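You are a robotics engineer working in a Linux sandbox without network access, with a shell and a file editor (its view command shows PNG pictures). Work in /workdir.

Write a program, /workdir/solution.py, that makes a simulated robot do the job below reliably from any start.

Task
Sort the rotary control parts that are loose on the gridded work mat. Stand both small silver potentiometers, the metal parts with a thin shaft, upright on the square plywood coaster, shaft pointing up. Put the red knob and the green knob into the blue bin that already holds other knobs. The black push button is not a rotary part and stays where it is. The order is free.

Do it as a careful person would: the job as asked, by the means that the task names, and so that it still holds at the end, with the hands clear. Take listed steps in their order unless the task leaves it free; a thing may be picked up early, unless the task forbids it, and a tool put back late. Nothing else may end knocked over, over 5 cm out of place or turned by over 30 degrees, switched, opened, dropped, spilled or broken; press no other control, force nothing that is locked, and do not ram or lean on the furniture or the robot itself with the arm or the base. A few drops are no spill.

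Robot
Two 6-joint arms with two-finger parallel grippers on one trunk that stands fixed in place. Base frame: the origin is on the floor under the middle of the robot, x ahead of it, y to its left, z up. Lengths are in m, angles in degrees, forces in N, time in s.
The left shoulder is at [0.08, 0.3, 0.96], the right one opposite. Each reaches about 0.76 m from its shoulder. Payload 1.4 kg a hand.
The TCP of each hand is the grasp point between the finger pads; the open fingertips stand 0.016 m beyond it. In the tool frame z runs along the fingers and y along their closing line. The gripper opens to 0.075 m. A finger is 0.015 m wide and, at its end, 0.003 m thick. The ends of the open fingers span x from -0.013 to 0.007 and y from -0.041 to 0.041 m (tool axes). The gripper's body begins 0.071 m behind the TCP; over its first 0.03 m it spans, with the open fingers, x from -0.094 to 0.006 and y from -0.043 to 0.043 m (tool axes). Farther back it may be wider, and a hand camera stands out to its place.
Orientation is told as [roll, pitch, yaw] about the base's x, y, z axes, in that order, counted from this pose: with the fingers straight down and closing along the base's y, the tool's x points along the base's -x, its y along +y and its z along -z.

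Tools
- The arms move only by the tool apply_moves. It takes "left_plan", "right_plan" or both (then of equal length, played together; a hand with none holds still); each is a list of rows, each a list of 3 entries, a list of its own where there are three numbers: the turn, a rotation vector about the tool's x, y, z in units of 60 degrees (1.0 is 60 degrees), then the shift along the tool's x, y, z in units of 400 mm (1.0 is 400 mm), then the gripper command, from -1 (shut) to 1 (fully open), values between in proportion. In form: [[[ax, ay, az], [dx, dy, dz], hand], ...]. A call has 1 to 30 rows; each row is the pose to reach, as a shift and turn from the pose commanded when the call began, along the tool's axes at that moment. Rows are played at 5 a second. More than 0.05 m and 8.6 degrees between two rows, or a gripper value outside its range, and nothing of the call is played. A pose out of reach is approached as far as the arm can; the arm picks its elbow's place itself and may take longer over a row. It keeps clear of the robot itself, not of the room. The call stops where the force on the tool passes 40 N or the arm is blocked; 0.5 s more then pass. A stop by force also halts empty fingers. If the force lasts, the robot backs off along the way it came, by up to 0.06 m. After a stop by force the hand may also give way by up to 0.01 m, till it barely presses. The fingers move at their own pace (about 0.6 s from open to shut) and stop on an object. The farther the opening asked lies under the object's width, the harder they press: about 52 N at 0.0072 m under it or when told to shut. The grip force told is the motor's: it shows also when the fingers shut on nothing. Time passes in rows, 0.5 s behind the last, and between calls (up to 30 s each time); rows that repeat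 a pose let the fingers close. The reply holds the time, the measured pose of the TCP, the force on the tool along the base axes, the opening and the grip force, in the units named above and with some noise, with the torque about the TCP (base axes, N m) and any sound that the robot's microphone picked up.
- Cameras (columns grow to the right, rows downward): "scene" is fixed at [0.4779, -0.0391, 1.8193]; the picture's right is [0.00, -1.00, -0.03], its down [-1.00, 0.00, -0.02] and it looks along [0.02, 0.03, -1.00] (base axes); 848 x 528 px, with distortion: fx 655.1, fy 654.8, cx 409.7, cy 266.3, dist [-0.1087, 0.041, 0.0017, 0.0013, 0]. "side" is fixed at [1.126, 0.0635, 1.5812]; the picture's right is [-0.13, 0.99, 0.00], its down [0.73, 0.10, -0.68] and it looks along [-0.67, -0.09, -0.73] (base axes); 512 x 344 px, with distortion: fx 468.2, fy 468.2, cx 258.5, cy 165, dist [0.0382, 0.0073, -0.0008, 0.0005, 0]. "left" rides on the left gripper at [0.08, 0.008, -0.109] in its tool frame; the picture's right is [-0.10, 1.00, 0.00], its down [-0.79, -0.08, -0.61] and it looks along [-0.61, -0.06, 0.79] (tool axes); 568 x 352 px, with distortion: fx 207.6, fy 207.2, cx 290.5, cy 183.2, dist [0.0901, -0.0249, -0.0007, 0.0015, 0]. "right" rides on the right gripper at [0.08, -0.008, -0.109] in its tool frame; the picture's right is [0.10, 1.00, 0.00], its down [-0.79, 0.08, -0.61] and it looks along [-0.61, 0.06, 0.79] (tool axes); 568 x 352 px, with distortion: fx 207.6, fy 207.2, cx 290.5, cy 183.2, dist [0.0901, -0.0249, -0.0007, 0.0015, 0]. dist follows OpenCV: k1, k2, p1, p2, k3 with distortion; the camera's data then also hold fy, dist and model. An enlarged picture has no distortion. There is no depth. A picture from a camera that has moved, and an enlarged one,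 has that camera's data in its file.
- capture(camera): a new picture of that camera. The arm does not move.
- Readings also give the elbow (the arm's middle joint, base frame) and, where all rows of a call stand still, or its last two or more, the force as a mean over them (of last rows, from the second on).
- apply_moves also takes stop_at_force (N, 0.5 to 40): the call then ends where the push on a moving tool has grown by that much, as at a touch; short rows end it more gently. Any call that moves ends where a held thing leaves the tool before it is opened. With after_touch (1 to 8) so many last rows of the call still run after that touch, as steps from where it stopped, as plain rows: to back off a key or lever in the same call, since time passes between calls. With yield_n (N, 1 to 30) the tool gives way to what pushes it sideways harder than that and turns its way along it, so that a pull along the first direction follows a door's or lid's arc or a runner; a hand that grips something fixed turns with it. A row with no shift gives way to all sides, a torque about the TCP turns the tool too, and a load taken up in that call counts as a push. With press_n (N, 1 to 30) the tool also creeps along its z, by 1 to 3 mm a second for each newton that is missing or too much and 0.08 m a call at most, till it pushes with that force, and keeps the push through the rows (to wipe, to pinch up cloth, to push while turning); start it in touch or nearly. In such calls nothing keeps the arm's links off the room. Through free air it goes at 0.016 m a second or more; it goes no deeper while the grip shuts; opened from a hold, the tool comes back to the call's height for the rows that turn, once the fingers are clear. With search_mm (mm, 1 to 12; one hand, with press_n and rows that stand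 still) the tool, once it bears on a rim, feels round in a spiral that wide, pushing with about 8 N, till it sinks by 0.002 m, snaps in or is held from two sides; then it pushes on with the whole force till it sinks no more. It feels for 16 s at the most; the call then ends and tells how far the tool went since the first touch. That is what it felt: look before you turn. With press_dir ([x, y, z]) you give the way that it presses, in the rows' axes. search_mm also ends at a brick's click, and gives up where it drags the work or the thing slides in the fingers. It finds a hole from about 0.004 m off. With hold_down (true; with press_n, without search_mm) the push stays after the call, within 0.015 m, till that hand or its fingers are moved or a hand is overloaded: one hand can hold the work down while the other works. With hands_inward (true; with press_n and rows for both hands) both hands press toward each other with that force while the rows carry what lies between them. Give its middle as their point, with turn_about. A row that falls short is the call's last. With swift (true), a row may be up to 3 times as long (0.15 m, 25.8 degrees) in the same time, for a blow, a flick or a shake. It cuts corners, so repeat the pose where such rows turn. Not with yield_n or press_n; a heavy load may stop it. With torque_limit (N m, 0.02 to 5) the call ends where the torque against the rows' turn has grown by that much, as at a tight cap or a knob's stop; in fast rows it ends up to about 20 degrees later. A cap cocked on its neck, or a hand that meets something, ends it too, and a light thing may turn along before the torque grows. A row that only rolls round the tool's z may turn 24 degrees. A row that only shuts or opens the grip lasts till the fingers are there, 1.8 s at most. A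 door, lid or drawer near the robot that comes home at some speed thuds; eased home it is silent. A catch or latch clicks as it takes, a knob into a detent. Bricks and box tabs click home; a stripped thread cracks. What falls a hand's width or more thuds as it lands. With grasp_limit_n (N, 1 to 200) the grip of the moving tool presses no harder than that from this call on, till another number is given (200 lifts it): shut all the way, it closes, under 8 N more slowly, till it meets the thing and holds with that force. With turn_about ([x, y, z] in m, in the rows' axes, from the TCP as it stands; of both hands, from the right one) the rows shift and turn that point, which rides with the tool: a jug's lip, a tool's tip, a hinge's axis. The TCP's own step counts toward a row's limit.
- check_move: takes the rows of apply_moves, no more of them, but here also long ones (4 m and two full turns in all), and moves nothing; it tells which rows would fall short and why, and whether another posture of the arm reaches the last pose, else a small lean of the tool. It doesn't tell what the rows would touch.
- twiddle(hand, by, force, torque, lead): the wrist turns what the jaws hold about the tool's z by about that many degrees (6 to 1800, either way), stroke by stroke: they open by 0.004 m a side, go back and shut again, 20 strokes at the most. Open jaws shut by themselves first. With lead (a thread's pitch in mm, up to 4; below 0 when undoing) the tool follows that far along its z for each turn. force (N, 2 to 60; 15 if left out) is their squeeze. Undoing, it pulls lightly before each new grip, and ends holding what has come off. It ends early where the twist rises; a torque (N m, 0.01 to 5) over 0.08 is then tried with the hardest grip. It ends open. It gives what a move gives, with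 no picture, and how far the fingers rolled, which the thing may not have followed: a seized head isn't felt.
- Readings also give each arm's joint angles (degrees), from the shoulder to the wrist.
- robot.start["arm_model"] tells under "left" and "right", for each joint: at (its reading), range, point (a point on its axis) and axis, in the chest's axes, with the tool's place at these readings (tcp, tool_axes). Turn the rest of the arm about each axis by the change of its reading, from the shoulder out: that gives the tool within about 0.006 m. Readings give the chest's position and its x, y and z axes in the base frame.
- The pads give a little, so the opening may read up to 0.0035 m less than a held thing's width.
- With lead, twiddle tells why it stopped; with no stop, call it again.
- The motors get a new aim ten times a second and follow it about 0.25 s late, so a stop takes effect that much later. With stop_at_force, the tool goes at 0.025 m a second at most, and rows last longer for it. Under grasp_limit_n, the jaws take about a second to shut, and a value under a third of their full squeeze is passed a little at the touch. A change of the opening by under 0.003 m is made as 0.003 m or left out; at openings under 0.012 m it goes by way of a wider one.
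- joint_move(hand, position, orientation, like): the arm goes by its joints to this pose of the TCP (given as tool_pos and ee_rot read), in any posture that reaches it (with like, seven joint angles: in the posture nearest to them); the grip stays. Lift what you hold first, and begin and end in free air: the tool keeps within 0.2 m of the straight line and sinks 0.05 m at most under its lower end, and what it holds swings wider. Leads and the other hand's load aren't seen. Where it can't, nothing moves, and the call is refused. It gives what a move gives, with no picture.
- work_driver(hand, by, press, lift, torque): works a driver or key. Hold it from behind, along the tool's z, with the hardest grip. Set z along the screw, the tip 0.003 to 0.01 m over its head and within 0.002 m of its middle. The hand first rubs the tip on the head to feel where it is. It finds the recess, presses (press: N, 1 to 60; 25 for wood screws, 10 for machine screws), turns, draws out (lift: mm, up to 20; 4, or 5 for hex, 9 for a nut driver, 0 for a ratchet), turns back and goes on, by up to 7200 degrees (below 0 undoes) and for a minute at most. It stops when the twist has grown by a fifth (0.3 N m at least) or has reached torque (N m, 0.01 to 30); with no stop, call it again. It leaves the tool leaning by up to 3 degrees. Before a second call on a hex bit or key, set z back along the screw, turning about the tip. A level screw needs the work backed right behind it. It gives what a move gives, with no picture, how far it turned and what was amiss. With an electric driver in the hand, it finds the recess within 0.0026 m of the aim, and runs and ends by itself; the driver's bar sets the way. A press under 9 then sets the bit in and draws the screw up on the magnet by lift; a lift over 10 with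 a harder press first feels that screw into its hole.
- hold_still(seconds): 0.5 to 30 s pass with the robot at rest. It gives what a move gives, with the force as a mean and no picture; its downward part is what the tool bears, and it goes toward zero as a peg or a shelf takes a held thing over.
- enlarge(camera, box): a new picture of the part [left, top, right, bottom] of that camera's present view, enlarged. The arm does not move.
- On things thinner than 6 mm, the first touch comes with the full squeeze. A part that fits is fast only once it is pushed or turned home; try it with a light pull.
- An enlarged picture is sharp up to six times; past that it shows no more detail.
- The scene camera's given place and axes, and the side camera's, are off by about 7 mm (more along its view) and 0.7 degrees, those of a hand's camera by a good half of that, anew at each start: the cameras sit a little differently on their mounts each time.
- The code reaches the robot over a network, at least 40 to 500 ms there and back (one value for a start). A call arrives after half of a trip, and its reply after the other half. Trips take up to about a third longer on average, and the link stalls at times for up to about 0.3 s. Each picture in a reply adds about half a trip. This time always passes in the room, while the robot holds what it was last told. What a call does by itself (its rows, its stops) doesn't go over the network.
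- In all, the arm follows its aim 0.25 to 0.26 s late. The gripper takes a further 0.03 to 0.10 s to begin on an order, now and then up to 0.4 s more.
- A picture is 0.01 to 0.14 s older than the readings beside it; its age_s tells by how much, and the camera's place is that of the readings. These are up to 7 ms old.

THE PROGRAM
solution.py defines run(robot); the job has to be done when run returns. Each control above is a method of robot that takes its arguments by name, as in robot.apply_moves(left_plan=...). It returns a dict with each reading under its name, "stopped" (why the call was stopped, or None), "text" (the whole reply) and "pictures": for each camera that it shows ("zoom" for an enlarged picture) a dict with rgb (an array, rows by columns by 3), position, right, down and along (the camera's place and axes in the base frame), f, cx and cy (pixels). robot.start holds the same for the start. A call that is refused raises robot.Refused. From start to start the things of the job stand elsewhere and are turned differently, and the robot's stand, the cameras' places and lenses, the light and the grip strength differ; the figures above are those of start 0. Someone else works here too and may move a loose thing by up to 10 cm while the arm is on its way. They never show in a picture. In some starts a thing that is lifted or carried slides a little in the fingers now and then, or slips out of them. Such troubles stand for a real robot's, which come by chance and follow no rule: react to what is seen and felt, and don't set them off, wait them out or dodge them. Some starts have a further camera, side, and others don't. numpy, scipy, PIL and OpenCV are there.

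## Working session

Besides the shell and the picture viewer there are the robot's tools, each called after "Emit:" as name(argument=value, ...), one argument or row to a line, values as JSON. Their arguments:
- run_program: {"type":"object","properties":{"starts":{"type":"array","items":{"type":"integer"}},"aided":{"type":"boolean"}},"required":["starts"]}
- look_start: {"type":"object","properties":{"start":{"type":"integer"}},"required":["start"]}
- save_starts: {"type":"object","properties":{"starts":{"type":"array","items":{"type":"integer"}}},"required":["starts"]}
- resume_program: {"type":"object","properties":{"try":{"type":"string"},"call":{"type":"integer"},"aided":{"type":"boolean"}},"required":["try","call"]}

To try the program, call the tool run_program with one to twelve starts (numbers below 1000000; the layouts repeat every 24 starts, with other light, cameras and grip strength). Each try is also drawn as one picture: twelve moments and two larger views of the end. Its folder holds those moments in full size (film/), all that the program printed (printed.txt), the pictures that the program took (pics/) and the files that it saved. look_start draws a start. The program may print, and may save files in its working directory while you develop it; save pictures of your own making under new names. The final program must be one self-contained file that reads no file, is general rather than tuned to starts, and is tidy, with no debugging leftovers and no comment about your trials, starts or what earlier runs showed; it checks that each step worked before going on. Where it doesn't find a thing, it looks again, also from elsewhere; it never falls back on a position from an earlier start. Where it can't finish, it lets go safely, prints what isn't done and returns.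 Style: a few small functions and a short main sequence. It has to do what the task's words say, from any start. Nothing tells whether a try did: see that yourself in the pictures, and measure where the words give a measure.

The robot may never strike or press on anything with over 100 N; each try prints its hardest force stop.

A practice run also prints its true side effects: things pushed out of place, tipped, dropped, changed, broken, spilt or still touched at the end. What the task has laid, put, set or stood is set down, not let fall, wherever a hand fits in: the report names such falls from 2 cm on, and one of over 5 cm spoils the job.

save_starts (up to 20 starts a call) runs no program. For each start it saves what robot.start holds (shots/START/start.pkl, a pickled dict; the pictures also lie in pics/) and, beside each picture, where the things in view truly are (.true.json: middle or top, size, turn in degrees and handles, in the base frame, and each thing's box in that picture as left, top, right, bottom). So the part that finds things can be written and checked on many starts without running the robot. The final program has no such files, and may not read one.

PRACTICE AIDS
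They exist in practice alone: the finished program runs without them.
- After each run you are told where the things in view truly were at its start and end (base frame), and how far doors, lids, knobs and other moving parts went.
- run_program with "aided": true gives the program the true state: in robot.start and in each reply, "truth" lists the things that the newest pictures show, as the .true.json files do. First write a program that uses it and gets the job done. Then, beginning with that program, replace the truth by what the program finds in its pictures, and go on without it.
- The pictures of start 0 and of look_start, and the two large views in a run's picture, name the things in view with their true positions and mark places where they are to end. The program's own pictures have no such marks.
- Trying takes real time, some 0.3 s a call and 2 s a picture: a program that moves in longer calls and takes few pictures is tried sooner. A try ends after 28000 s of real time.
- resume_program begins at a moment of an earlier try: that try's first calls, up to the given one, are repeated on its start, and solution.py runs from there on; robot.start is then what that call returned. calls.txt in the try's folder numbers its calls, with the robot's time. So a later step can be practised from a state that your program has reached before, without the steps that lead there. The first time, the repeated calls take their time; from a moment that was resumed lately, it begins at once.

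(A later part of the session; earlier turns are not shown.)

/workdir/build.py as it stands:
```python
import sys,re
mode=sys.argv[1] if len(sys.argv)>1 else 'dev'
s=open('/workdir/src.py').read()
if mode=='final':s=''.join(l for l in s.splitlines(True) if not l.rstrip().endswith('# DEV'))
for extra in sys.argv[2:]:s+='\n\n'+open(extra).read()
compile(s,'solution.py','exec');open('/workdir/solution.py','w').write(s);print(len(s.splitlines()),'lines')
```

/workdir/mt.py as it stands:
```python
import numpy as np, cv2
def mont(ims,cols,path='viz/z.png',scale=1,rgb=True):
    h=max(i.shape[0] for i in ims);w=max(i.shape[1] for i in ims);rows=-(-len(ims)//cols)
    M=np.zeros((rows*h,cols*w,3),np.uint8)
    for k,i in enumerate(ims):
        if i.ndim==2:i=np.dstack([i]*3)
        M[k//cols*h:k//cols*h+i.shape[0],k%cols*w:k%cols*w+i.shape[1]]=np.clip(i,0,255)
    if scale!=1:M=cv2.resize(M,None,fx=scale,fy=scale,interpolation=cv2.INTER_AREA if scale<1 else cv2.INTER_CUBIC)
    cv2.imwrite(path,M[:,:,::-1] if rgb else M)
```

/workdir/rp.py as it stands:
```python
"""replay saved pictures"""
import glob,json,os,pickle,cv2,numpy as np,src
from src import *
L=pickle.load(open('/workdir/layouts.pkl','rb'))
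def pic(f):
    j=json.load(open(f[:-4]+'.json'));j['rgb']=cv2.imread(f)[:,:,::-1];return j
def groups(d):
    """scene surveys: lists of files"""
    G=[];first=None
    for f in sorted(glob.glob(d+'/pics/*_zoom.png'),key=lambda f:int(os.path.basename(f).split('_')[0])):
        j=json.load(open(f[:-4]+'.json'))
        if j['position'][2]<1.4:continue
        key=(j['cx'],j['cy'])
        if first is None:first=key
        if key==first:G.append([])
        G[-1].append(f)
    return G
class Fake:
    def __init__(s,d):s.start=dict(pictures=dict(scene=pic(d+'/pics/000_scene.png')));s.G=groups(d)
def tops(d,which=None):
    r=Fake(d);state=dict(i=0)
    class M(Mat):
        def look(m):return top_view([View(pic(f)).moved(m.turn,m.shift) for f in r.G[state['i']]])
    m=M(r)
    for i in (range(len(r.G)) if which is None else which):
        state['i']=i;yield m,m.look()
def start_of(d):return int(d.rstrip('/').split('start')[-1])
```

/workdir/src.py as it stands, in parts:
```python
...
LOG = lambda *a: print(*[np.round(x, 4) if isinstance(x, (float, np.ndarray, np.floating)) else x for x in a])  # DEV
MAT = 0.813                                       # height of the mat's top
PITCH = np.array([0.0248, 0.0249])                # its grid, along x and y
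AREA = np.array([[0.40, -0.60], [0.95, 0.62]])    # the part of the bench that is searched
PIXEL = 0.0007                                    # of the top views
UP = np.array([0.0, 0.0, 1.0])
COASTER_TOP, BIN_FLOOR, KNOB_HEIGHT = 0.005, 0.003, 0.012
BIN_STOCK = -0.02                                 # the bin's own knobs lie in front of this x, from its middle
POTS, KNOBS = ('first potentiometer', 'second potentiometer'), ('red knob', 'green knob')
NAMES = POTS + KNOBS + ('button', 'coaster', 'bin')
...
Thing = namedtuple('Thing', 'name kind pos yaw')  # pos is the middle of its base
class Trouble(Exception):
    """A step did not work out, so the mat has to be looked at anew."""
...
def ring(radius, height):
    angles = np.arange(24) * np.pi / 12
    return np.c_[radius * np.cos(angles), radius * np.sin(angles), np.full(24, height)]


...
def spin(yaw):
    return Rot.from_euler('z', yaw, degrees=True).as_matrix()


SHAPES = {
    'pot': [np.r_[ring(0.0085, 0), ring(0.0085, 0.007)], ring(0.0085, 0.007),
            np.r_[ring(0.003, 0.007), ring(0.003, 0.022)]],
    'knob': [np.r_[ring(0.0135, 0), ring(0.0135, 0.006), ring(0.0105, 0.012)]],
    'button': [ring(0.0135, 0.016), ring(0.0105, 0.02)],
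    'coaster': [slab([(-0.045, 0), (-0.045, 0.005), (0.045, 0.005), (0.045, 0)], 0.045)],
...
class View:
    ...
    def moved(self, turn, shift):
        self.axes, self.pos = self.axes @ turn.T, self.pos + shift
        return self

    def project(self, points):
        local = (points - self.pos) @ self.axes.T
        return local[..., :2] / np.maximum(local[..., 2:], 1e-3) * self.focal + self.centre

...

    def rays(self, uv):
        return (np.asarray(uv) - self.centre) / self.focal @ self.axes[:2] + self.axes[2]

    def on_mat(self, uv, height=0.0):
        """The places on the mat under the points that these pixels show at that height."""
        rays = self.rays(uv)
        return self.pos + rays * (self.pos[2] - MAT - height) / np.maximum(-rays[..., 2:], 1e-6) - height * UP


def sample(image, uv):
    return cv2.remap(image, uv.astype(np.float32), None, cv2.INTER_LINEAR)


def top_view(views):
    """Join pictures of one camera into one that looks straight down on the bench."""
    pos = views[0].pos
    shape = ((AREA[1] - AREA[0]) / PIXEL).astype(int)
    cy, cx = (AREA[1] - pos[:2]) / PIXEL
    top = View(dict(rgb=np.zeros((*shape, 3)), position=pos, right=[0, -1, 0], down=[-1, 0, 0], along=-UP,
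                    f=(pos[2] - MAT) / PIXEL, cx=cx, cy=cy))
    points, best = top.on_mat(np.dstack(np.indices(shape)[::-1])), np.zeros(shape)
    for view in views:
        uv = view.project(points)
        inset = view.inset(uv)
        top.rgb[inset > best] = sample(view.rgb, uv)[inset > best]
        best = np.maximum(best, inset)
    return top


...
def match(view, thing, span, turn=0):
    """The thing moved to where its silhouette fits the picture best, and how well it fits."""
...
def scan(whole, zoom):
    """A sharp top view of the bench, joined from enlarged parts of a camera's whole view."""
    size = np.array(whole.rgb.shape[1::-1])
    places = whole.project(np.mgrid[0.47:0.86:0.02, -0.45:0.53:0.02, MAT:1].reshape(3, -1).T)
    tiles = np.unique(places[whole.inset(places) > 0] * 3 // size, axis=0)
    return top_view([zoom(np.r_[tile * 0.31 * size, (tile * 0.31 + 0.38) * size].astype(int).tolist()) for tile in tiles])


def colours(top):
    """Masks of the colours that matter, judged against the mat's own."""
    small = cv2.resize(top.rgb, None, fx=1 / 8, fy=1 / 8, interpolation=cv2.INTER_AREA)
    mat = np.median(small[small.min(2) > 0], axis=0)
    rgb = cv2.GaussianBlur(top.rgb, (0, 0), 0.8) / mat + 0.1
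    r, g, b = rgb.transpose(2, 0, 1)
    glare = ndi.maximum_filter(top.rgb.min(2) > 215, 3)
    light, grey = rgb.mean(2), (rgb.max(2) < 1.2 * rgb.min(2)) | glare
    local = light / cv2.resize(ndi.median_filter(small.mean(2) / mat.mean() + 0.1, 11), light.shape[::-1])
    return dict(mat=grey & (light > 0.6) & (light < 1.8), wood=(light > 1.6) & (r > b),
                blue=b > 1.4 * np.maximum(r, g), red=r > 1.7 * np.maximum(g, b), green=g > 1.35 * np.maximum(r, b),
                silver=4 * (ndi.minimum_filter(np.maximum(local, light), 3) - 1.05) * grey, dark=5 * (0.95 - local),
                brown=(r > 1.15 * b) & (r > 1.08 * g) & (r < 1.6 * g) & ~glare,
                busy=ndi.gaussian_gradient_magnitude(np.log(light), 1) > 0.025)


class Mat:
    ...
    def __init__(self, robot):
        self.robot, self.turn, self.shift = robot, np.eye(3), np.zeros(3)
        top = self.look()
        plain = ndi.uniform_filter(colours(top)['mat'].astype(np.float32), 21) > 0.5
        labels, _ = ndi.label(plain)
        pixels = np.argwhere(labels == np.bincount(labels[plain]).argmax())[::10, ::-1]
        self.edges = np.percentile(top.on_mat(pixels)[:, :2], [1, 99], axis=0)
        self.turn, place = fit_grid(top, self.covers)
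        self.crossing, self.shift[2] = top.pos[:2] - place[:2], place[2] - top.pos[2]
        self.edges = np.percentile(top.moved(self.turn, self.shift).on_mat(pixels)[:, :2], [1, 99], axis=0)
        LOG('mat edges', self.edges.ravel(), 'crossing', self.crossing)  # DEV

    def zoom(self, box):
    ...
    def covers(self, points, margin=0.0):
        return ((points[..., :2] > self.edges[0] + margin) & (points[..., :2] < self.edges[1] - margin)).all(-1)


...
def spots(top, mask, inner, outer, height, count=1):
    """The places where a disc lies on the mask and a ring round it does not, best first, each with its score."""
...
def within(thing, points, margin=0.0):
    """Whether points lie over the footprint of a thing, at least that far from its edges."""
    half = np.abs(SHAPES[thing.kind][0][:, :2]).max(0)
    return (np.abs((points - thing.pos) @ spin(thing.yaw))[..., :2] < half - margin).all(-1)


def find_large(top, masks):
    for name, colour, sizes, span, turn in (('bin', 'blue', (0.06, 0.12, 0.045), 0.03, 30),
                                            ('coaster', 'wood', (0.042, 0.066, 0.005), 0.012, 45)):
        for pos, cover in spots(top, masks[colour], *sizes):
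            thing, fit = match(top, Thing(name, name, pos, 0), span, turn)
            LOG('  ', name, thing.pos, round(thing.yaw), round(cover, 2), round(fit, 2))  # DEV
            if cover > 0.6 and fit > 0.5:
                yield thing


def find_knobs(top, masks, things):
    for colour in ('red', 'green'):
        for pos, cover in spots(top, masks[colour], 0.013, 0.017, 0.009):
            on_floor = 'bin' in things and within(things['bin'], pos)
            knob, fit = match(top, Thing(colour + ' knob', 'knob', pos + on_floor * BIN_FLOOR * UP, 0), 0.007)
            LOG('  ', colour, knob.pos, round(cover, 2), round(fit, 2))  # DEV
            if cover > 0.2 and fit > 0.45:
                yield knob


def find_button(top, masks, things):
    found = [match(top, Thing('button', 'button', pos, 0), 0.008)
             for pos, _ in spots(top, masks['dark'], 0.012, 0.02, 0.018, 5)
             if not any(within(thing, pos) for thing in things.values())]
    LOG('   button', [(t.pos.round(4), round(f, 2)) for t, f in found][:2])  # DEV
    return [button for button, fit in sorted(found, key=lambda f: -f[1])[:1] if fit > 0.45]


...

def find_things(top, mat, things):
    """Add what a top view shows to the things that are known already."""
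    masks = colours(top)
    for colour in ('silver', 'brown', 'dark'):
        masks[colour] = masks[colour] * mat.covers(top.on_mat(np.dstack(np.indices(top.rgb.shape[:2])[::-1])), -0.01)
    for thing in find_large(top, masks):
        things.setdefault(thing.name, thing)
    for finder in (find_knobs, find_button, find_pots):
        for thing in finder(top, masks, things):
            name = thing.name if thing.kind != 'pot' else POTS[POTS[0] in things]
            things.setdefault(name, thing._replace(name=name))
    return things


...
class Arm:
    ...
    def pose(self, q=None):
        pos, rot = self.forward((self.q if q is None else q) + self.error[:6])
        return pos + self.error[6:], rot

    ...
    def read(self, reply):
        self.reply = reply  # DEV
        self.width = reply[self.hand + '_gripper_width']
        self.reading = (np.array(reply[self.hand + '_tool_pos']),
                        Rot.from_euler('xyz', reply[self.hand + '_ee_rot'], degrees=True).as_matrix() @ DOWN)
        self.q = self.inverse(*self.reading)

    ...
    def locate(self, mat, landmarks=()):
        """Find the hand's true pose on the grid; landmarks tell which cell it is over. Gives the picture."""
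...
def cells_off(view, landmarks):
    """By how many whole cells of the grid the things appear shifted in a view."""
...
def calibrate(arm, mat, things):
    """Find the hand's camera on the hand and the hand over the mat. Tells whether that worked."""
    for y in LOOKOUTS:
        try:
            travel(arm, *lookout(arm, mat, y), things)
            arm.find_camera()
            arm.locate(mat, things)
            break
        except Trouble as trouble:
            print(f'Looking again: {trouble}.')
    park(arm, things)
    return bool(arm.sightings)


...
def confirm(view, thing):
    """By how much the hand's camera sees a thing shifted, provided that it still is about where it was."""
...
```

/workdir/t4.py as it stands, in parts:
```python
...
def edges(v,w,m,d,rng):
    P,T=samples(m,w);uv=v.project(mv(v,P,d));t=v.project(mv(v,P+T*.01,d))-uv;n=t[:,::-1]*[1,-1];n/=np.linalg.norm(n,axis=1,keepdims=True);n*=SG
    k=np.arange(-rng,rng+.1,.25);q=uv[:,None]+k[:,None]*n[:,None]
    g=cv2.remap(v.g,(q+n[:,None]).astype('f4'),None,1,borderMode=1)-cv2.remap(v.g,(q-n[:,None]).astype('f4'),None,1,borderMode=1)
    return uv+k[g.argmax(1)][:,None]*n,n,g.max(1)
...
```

View /workdir/viz/z.png

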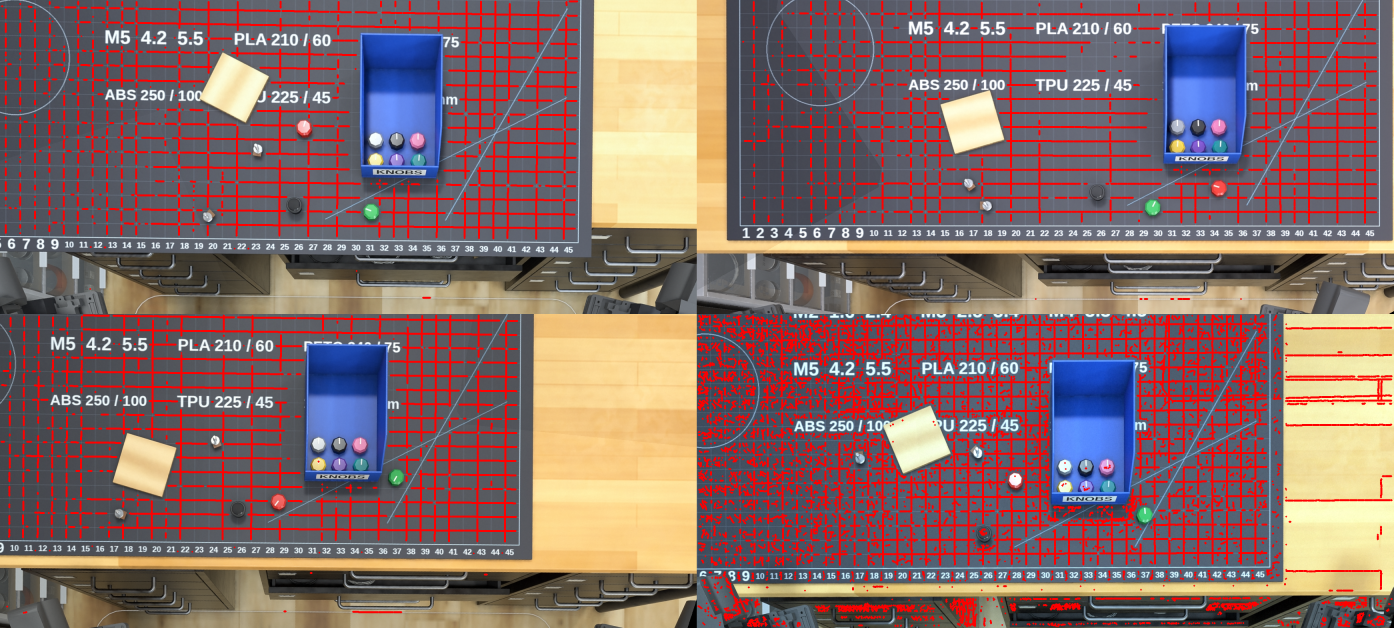

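```bash
cd /workdir && cat > ed.py <<'E'
class Ed:
    def __init__(s,f='/workdir/src.py'):s.f=f;s.s=open(f).read()
    def rep(s,a,b):
        assert s.s.count(a)==1,(s.s.count(a),a)
        s.s=s.s.replace(a,b)
    def between(s,a,b,new):
        i=s.s.index(a);j=s.s.index(b,i) if b else len(s.s)
        s.s=s.s[:i]+new+s.s[j:]
    def save(s):compile(s.s,s.f,'exec');open(s.f,'w').write(s.s)
E
python - <<'E'
from ed import Ed
e=Ed()
e.rep('''        LOG('mat edges', self.edges.ravel(), 'crossing', self.crossing)  # DEV
''','''        self.edges[0, 0] = self.front(top)
        LOG('mat edges', self.edges.ravel(), 'crossing', self.crossing)  # DEV

    def front(self, top):
        """The x at which the grid begins; the furniture in front of the mat may have the mat's own colour."""
        points = np.moveaxis(np.mgrid[AREA[0, 0]:0.7:0.002, -0.3:0.45:PITCH[1], MAT:1][..., 0], 0, -1)
        points[..., 1] += (self.crossing[1] + 0.3) % PITCH[1]
        left, line, right = [sample(top.rgb, top.project(points + [0, y, 0])).mean(2) for y in (0.0025, 0, -0.0025)]
        contrast = ndi.median_filter(np.median(line - (left + right) / 2, axis=1), 7)
        LOG('contrast', contrast[::4].round(1))  # DEV
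        return points[contrast < 0.4 * np.median(contrast[-50:]), 0, 0].max(initial=AREA[0, 0])
''')
e.between("def find_large","def find_knobs",'''def find_bin(top, masks, things):
    """The bin is put where its outline has the extents of the largest blue area, then laid on the edges."""
    labels, count = ndi.label(ndi.binary_opening(masks['blue'], iterations=2))
    if not count:
        return
    hull = cv2.convexHull(np.argwhere(labels == np.bincount(labels[labels > 0]).argmax())[:, ::-1].astype(np.float32))[:, 0]
    ways = ring(1, 0)[:, :2].T

    def miss(pose):
        corners = SHAPES['bin'][0] @ spin(pose[2]).T + [*pose[:2], MAT]
        return (top.project(corners) @ ways).max(0) - (hull @ ways).max(0)

    x, y, yaw = least_squares(miss, [*top.on_mat(hull.mean(0), 0.045)[:2], 0], loss='cauchy', f_scale=3, x_scale=[1, 1, 500]).x
    tray, fit = match(top, Thing('bin', 'bin', np.array([x, y, MAT]), yaw), 0.008, 3)
    LOG('   bin', tray.pos, round(tray.yaw, 1), np.median(np.abs(miss([x, y, yaw]))).round(1), round(fit, 2))  # DEV
    if fit > 0.5 and np.median(np.abs(miss([x, y, yaw]))) < 8:
        yield tray


def find_coaster(top, masks, things):
    for pos, cover in spots(top, masks['wood'], 0.042, 0.066, COASTER_TOP):
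        coaster, fit = match(top, Thing('coaster', 'coaster', pos, 0), 0.012, 45)
        LOG('   coaster', coaster.pos, round(coaster.yaw), round(cover, 2), round(fit, 2))  # DEV
        if cover > 0.5 and fit > 0.5:
            yield coaster


''')
e.between("def find_things","# Arms",'''def find_things(top, mat, things):
    """Add what a top view shows to the things that are known already."""
    masks, near_mat = colours(top), mat.covers(top.on_mat(np.dstack(np.indices(top.rgb.shape[:2])[::-1])), -0.025)
    masks = {colour: mask * near_mat if colour != 'blue' else mask for colour, mask in masks.items()}
    for finder in (find_bin, find_coaster, find_knobs, find_button, find_pots):
        for thing in finder(top, masks, things):
            name = thing.name if thing.kind != 'pot' else POTS[POTS[0] in things]
            things.setdefault(name, thing._replace(name=name))
    return things


''')
e.save()
E
cat > t9.py <<'E'
from rp import *
import sys
OUT=[];src.LOG=lambda *a:OUT.append(a)
for d in [x for a in sys.argv[1:] for x in sorted(glob.glob(a))]:
    st=start_of(d);l=L[st%24];n=len(groups(d));res=[]
    for m,top in tops(d,sorted({0,n-1})):
        if not res:c=[a for a in OUT if a[0]=='contrast'][-1][1];
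        OUT.clear();T=find_things(top,m,{})
        off=T['button'].pos[:2]-l['btn']
        b=[a for a in OUT if 'bin' in a[0]][0]
        res.append(f"n{len(T)} bin {((b[1][:2]-off-l['bin'])*1e3).round(1)} {b[2]:.1f} {b[3]} {b[4]:.2f}")
    print(st,'front',round((m.edges[0,0]-off[0]-(l['bin'][0]-.225))*1e3),'c',round(float(np.median(c[-12:])),1),round(float(np.abs(c[:4]).max()),1),*res,flush=True)
E
(OMP_NUM_THREADS=1 python t9.py 'runs/008*' > viz/p1.txt 2>&1 &); OMP_NUM_THREADS=1 python t9.py 'runs/015*' 'runs/014*'; sleep 15; cat viz/p1.txt
```

```text
101 front 21 c 10.8 0.1 n7 bin [-1.1  0.3] -0.0 2.4 0.67 n7 bin [-1.   0.3] -0.1 2.4 0.67
105 front -209 c 7.4 0.1 n7 bin [-228.1  248.8] 0.1 1.4 0.76 n7 bin [-228.1  248.7] 0.2 1.6 0.75
106 front 19 c 8.9 0.2 n7 bin [-1.1  0.5] 0.0 1.7 0.75 n7 bin [-0.9  0.5] -0.0 1.7 0.75
110 front 21 c 11.8 0.3 n7 bin [0.5 0.6] -0.1 3.0 0.70 n7 bin [0.5 0.4] -0.1 2.8 0.70
119 front 20 c 5.7 0.3 n7 bin [-0.5  0. ] 0.0 1.9 0.73 n7 bin [-0.6 -0. ] 0.0 2.3 0.72
98 front 20 c 11.2 0.5 n7 bin [-0.5  0.5] 0.0 2.6 0.75 n6 bin [-0.6  0.5] 0.0 2.7 0.75
0 front 20 c 9.9 0.2 n7 bin [-0.7  0.5] -0.0 1.9 0.77 n7 bin [-1.   0.4] -0.0 1.9 0.77
50 front 20 c 10.9 0.1 n7 bin [-0.9  0.1] -0.2 2.5 0.65
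53 front 18 c 8.4 0.1 n7 bin [-1.3  0.9] -0.0 1.2 0.90
54 front 20 c 9.4 0.1 n7 bin [0.1 0.2] 0.0 1.7 0.75
57 front 19 c 8.8 0.2 n7 bin [-0.8  0.6] 0.0 2.3 0.68
58 front 19 c 10.5 0.0 n7 bin [-0.6  0.4] -0.0 2.0 0.74
59 front 21 c 12.3 0.0 n7 bin [-1.   0.5] -0.2 3.3 0.68
62 front 20 c 8.7 0.6 n7 bin [-0.2  0.5] -0.0 1.6 0.78
63 front 20 c 10.4 0.1 n7 bin [-0.2  0.5] 0.0 1.8 0.82
67 front 20 c 8.8 0.1 n7 bin [-1.1  0.4] 0.0 1.9 0.72
69 front 20 c 10.1 0.5 n7 bin [-0.5  0.6] -0.0 3.3 0.68
70 front 20 c 8.3 0.2 n7 bin [0.2 0.1] 0.0 1.4 0.85
71 front 19 c 8.8 0.0 n7 bin [-0.6  0.2] -0.0 1.8 0.68
```

```bash
cd /workdir && grep -h "^   button" runs/015_start105/printed.txt | head -3; grep -h -m1 "^   button" runs/015*/printed.txt | sed 's/array//g' | cut -c1-120; cat > t8.py <<'E'
from rp import *
from mt import mont
src.LOG=lambda *a:0
ims=[]
for d,i in (('runs/015_start105',0),('runs/015_start101',2)):
  for m,top in tops(d,[i]):
    ims+=[top.rgb,np.clip(colours(top)['dark'],0,1)*255]
mont(ims,2,scale=.38)
E
python t8.py
```

```text
   button [(array([ 0.5355, -0.3069,  0.813 ]), 0.29), (array([ 0.8258, -0.0558,  0.813 ]), 0.45)]
   button [(array([ 0.5355, -0.3069,  0.813 ]), 0.29), (array([ 0.8258, -0.0558,  0.813 ]), 0.45)]
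   button [(array([ 0.5361, -0.3069,  0.813 ]), 0.29), (array([ 0.8258, -0.0558,  0.813 ]), 0.45)]
   button [(([0.5625, 0.2202, 0.813 ]), 0.57), (([ 0.4923, -0.2758,  0.813 ]), 0.28)]
   button [(([ 0.5355, -0.3069,  0.813 ]), 0.29), (([ 0.8258, -0.0558,  0.813 ]), 0.45)]
   button [(([0.5619, 0.1326, 0.813 ]), 0.66), (([ 0.4912, -0.3637,  0.813 ]), 0.3)]
   button [(([0.5372, 0.5341, 0.813 ]), 0.34), (([ 0.6489, -0.2247,  0.813 ]), 0.25)]
   button [(([ 0.5551, -0.0772,  0.813 ]), 0.58), (([ 0.7972, -0.3518,  0.813 ]), 0.41)]
   button [(([0.577 , 0.0927, 0.813 ]), 0.62), (([0.4823, 0.1424, 0.813 ]), 0.24)]
```

View /workdir/viz/z.png

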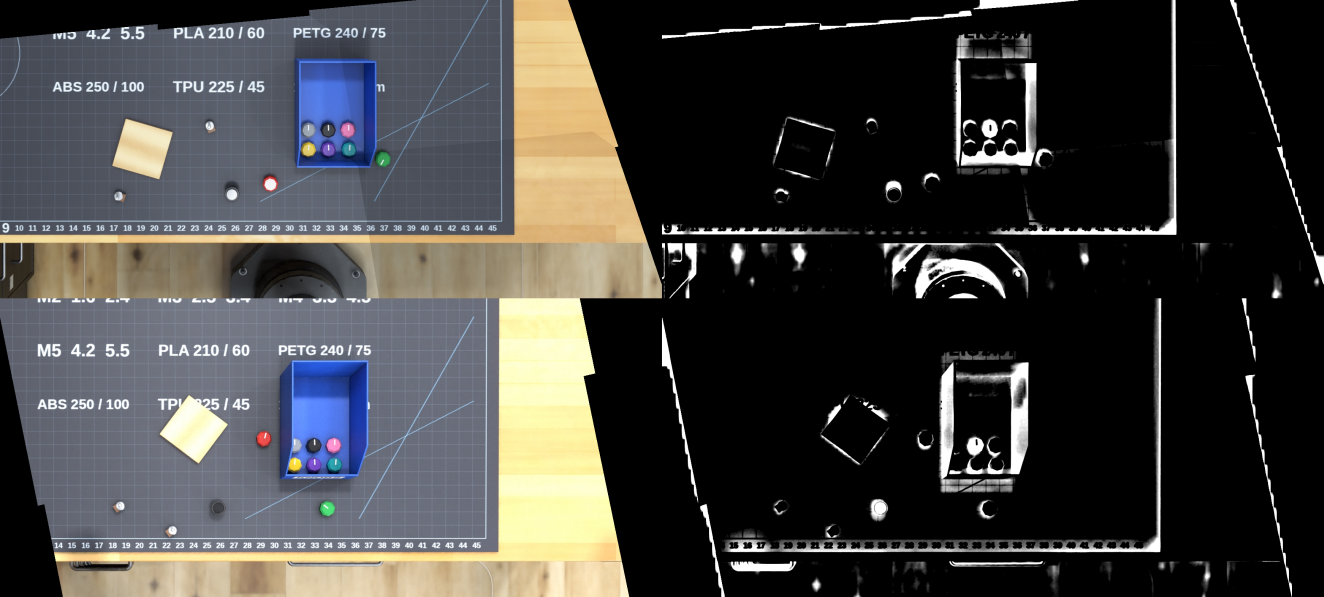

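```bash
cd /workdir && python - <<'E'
from ed import Ed
e=Ed()
e.between("def find_button","def find_things",'''def uncovered(top, things):
    """A mask of what the things leave free in a top view."""
    mask = np.zeros(top.rgb.shape[:2], np.uint8)
    for thing in things.values():
        corners = top.project(np.vstack(SHAPES[thing.kind]) @ spin(thing.yaw).T + thing.pos)
        cv2.fillConvexPoly(mask, cv2.convexHull(corners.astype(np.int32)), 1)
    return ndi.maximum_filter(mask, 9) == 0


def find_pots(top, masks, things):
    """On the mat a potentiometer is a silver disc with a brown tab; on the plain coaster it is what has edges."""
    places, free, likely = top.on_mat(top.pixels(), 0.007), uncovered(top, things), []
    for pos, cover in spots(top, masks['silver'] * free, 0.008, 0.0115, 0.007, 5):
        tab = (masks['brown'] & free & (np.linalg.norm(places - pos, axis=2) < 0.017)).sum() * PIXEL ** 2
        likely.append((pos, cover / 2 + min(tab / 8e-5, 0.5)))
    if 'coaster' in things:
        busy = ndi.maximum_filter(masks['busy'] & within(things['coaster'], places, 0.004), 4)
        likely += [(pos + COASTER_TOP * UP, cover) for pos, cover in spots(top, busy, 0.009, 0.018, 0.012, 2)]
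    found = [(*match(top, Thing('pot', 'pot', pos, 0), 0.006), evidence) for pos, evidence in likely]
    LOG('   pots', [(*t.pos.round(4), round(e, 2), round(float(f), 2)) for t, f, e in found if e > 0.4])  # DEV
    return [pot for pot, fit, evidence in sorted(found, key=lambda f: -f[1] - f[2]) if fit > 0.4 and evidence > 0.55]


def find_button(top, masks, things):
    found = [(*match(top, Thing('button', 'button', pos, 0), 0.008), cover)
             for pos, cover in spots(top, masks['black'] * uncovered(top, things), 0.012, 0.02, 0.018, 5)]
    button, fit, cover = max(found, key=lambda f: f[1] + f[2])
    LOG('   button', button.pos, sorted([(round(float(f), 2), round(c, 2)) for t, f, c in found], key=lambda f: -sum(f))[:2])  # DEV
    if fit > 0.4 and cover > 0.4:
        yield button


''')
e.rep("dark=5 * (0.95 - local),","\n                black=np.maximum(5 * (0.95 - local), ndi.minimum_filter(local, 9) > 1.2),")
e.rep("* grey, \n","* grey,\n")
e.rep("find_knobs, find_button, find_pots","find_knobs, find_pots, find_button")
e.rep("mat.covers(top.on_mat(np.dstack(np.indices(top.rgb.shape[:2])[::-1])), -0.025)","mat.covers(top.on_mat(top.pixels()), -0.025)")
e.rep("top.on_mat(np.dstack(np.indices(shape)[::-1]))","top.on_mat(top.pixels())")
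e.rep('''    def rays(self, uv):''','''    def pixels(self):
        return np.dstack(np.indices(self.rgb.shape[:2])[::-1])

    def rays(self, uv):''')
e.rep("""        LOG('contrast', contrast[::4].round(1))  # DEV
""","")
e.save()
E
cat > t9.py <<'E'
from rp import *
import sys
OUT=[];src.LOG=lambda *a:OUT.append(a)
ALL='all' in sys.argv
for d in [x for a in sys.argv[1:] for x in sorted(glob.glob(a))]:
    st=start_of(d);l=L[st%24];n=len(groups(d));res=[]
    for m,top in tops(d,range(2 if n>2 else 0,min(n,8))):
        OUT.clear();T=find_things(top,m,{})
        off=T['bin'].pos[:2]-l['bin']
        g=lambda k:[a for a in OUT if k in a[0]][0]
        if not res:res.append(f"btn {np.linalg.norm(g('button')[1][:2]-off-l['btn'])*1e3:.0f} {g('button')[2]}")
        res.append(f"|{','.join(n[:6] for n in NAMES if n not in T)} "+' '.join(f"{'c' if p[2]>.815 else ''}{p[3]*100:.0f}/{p[4]*100:.0f}" for p in g('pots')[1]))
    print(st,*res,flush=True)
E
(OMP_NUM_THREADS=1 python t9.py 'runs/008*' 'runs/014*' > viz/p1.txt 2>&1 &); OMP_NUM_THREADS=1 python t9.py 'runs/015*' ; sleep 5; cat viz/p1.txt
```

```text
101 btn 1 [(0.57, 0.93), (0.28, 0.8)] | 96/68 94/69 |second 94/69 c98/35 | c99/41 c96/41 | c99/41 c96/41 | c98/41 c96/41
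105 btn 3 [(0.58, 0.71), (0.29, 0.83)] | 50/56 95/71 95/75 | 50/56 95/72 c100/52 | 50/56 c96/56 c95/52 | 50/56 c95/56 c95/52 | 50/56 c95/56 c95/52 | 50/56 c96/57 c95/52
106 btn 1 [(0.66, 0.91), (0.3, 0.82)] | 94/68 91/72 | 94/69 c100/50 | c91/49 c89/57 | c91/49 c89/57 | c91/50 c89/57 | c91/50 c89/57
110 btn 1 [(0.6, 0.72), (0.34, 0.89)] | 96/74 94/70 | 94/70 c100/49 | c100/47 c100/49 | c100/47 c100/49 | c100/47 c100/48 | c100/47 c100/49
119 btn 0 [(0.58, 0.94), (0.38, 0.67)] | 94/73 94/68 79/60 77/61 | 94/74 94/68 79/60 78/62 | 94/74 79/60 76/62 c100/51 | 79/60 78/62 80/47 c100/51 c100/56 | 79/60 77/62 80/48 c100/51 c100/56
98 btn 1 [(0.63, 0.88), (0.23, 0.73)] | 95/70 93/66 | 95/70 c100/59 | c100/60 c100/44 | c100/60 c100/44 |red kn c100/59 c100/44
50 btn 1 [(0.61, 0.88), (0.12, 0.84)] | 95/65 92/65
53 btn 2 [(0.56, 0.89), (0.27, 0.82)] | 94/80 93/73
54 btn 0 [(0.61, 0.86), (0.43, 0.59)] | 93/68 91/68
57 btn 1 [(0.64, 0.89), (0.28, 0.82)] | 95/77 91/68
58 btn 1 [(0.66, 0.9), (0.3, 0.85)] | 94/74 92/71
59 btn 1 [(0.7, 0.88), (0.31, 0.57)] | 93/61 92/57
62 btn 1 [(0.68, 0.88), (0.36, 0.86)] | 94/77 91/71
63 btn 1 [(0.62, 0.91), (0.27, 0.84)] | 93/71 89/71
67 btn 1 [(0.58, 0.92), (0.3, 0.8)] | 93/74 93/72
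69 btn 1 [(0.59, 0.77), (0.3, 0.83)] | 96/72 94/68
70 btn 0 [(0.61, 0.89), (0.31, 0.58)] | 94/74 90/67
71 btn 1 [(0.61, 0.92), (0.41, 0.7)] | 93/68 92/70
0 btn 1 [(0.67, 0.89), (0.34, 0.87)] | 93/69 c99/57 | 93/69 c99/57 | 93/68 c98/57 | c99/57 c99/60
```

```bash
cd /workdir && python - <<'E'
from ed import Ed
e=Ed()
e.between("    masks, near_mat = colours","    for finder in",'''    masks, places = colours(top), top.on_mat(top.pixels())
    for colour, margin in (('wood', 0), ('brown', -0.008), ('silver', -0.025), ('black', -0.008)):
        masks[colour] = masks[colour] * mat.covers(places, margin)
''')
e.rep("if fit > 0.4 and evidence > 0.55]","if fit > 0.25 and evidence > 0.6]")
e.rep("key=lambda f: -f[1] - f[2]) if","key=lambda f: -f[1] / 4 - f[2]) if")
e.rep('''            on_floor = 'bin' in things and within(things['bin'], pos)
            knob, fit = match(top, Thing(colour + ' knob', 'knob', pos + on_floor * BIN_FLOOR * UP, 0), 0.007)
''','''            if 'bin' in things and within(things['bin'], pos):
                base = BIN_FLOOR + KNOB_HEIGHT * (pos[0] < things['bin'].pos[0] + BIN_STOCK + 0.005)
                pos = top.on_mat(top.project(pos + 0.009 * UP), base + 0.009) + base * UP
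            knob, fit = match(top, Thing(colour + ' knob', 'knob', pos, 0), 0.007)
''')
e.rep("if cover > 0.2 and fit > 0.45:","if cover > 0.2 and fit > 0.35:")
e.rep('''    offsets += [(BIN_STOCK - 0.016, y, BIN_FLOOR + KNOB_HEIGHT + drop, 22 + (drop / 0.007) ** 2)
                for y in (-0.03, -0.015, 0, 0.015, 0.03) for drop in (0.002, 0.008, 0.014)]
''','''    offsets += [(BIN_STOCK - x, y, BIN_FLOOR + KNOB_HEIGHT + drop, 22 + (drop / 0.007) ** 2) for x in (0.016, 0.033)
                for y in (-0.03, -0.018, 0, 0.018, 0.03) for drop in (0.002, 0.008, 0.014)]
''')
e.rep("np.inf).min(1), 40)","np.inf).min(1), 200)")
e.rep("mat.covers(spots, 0.025)","mat.covers(spots, 0.02)")
e.rep("spots = np.mgrid[0.5:0.66:0.03, -0.09:0.1:0.03, MAT:1]","spots = np.mgrid[0.5:0.66:0.025, -0.09:0.1:0.03, MAT:1]")
e.rep("mat.edges[0, 0] + 0.03, y * arm.side","mat.edges[0, 0] + 0.015, y * arm.side")
e.rep("def locate(self, mat, landmarks=()):","def locate(self, mat, landmarks):")
e.rep('''        if landmarks:
            view.moved(np.eye(3), -cells_off(view, landmarks))
''','''        cells, clear = cells_off(view, landmarks)
        if not clear and not self.sightings:
            raise Trouble('the things are not clear in the picture')
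        view.moved(np.eye(3), -cells * clear)
''')
e.rep('''appear shifted in a view."""''','''appear shifted in a view, and whether that is clear."""''')
e.rep('''    if scores.max() < np.sort(scores)[-2] + 0.25:
        raise Trouble('the things are not clear in the picture')
    return shifts[scores.argmax()]
''','''    return shifts[scores.argmax()], scores.max() > np.sort(scores)[-2] + 0.5
''')
e.rep("scan(arm.locate(mat), arm.look)","scan(arm.locate(mat, things.values()), arm.look)")
e.rep("confirm(arm.locate(mat), thing)","confirm(arm.locate(mat, things.values()), thing)")
e.rep("confirm(job.arm.locate(mat), job.target)","confirm(job.arm.locate(mat, things.values()), job.target)")
e.rep("view = job.arm.locate(mat)","view = job.arm.locate(mat, things.values())")
e.rep("mat.covers(points) & ~hidden","mat.covers(points, -0.005) & ~hidden")
e.save()
E
(OMP_NUM_THREADS=1 python t7.py 2 5 9 10 > viz/p1.txt 2>&1 &) ; OMP_NUM_THREADS=1 timeout 500 python t7.py 14 15 19 21; OMP_NUM_THREADS=1 python t9.py runs/015_start119 ; cat viz/p1.txt; python build.py dev
cat > sm.py <<'E'
"""short summary of runs: sm.py 016 [-v]"""
import sys,glob,re
for d in sorted(glob.glob(f'/workdir/runs/{sys.argv[1]}_*'),key=lambda d:int(d.split('start')[-1])):
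    out=[];t=open(d+'/printed.txt').read()
    for l in t.splitlines():
        l=l.strip();w=l.replace('potentiometer','pot').replace('[',' ').replace(']',' ').split()
        if not w:continue
        if w[0]=='JOB':out.append(f"| {w[1][0]}{w[3][0]} {float(w[-1]):.0f}")
        elif w[0]=='confirm':out.append(f"{w[-5][0]}{float(w[-4])*100:.0f}")
        elif w[:2]==['set','down']:
            if max(abs(float(x)) for x in w[2:])>2.9:out.append('sd('+','.join(w[2:])+')')
        elif w[0]=='cell':
            if any(float(x) for x in w[1:3]) and float(w[5])>float(w[6])+.5:out.append('CELL('+','.join(w[1:])+')')
        elif w[0]=='locate:':
            i=w.index('tcp');m=max(abs(float(x)) for x in w[i+1:i+4])
            if m>6 and out:out.append(f'loc{m:.0f}')
        elif w[0] in('Looking','Giving','SEARCH','Not','Traceback','FALLEN','Turning'):out.append('<'+' '.join(w)[:110].replace('Looking again: ','')+'>')
        elif w[:2]==['All','four']:out.append('OK')
    print(d.split('start')[-1],*out)
E
```

```text
14 14 lp 3 t50/50 | lp 3 t54/56 | rk 12 t46/54 dz14 x-1 y22 | rk 8 t48/58 dz14 x-1 y-22 
15 34 lp 2 t44/44 | lp 2 t50/50 | rk 16 t48/56 dz7 x10 y22 | lk> 20 t48/44 | rk 15 t48/58 dz14 x-1 y-22 
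19 15 lp 2 t48/48 | lp 3 t52/54 | lk 26 t44/48 dz20 x-53 y0 | lk 9 t50/58 dz14 x-1 y-11 
21 38 lp 2 t46/46 | lp 2 t50/50 | rk 14 t48/56 dz7 x10 y22 | lk> 18 t46/44 | rk 13 t48/58 dz14 x-1 y-22 
119 btn 0 [(0.58, 0.94), (0.26, 0.5)] | 94/73 94/68 | 94/74 94/68 | 94/74 c100/51 | c100/51 c100/56 | c100/51 c100/56
2 29 lp 6 t54/56 | lp 4 t54/56 | rk 18 t48/58 dz14 x-1 y-22 | lk> 14 t50/44 | rk 8 t48/58 dz14 x-1 y22 
5 18 lp 2 t40/40 | lp 2 t46/46 | lk 17 t48/56 dz7 x10 y-22 | lk 19 t52/58 dz14 x-1 y22 
9 14 lp 2 t38/38 | lp 2 t50/50 | lk 31 t48/58 dz20 x-53 y18 | rk 36 t52/62 dz26 x-53 y-30 
10 34 lp 2 t44/44 | lp 3 t52/52 | rk 15 t48/56 dz7 x10 y22 | lk> 22 t52/46 | rk 14 t48/58 dz14 x-1 y-22 
955 lines
```

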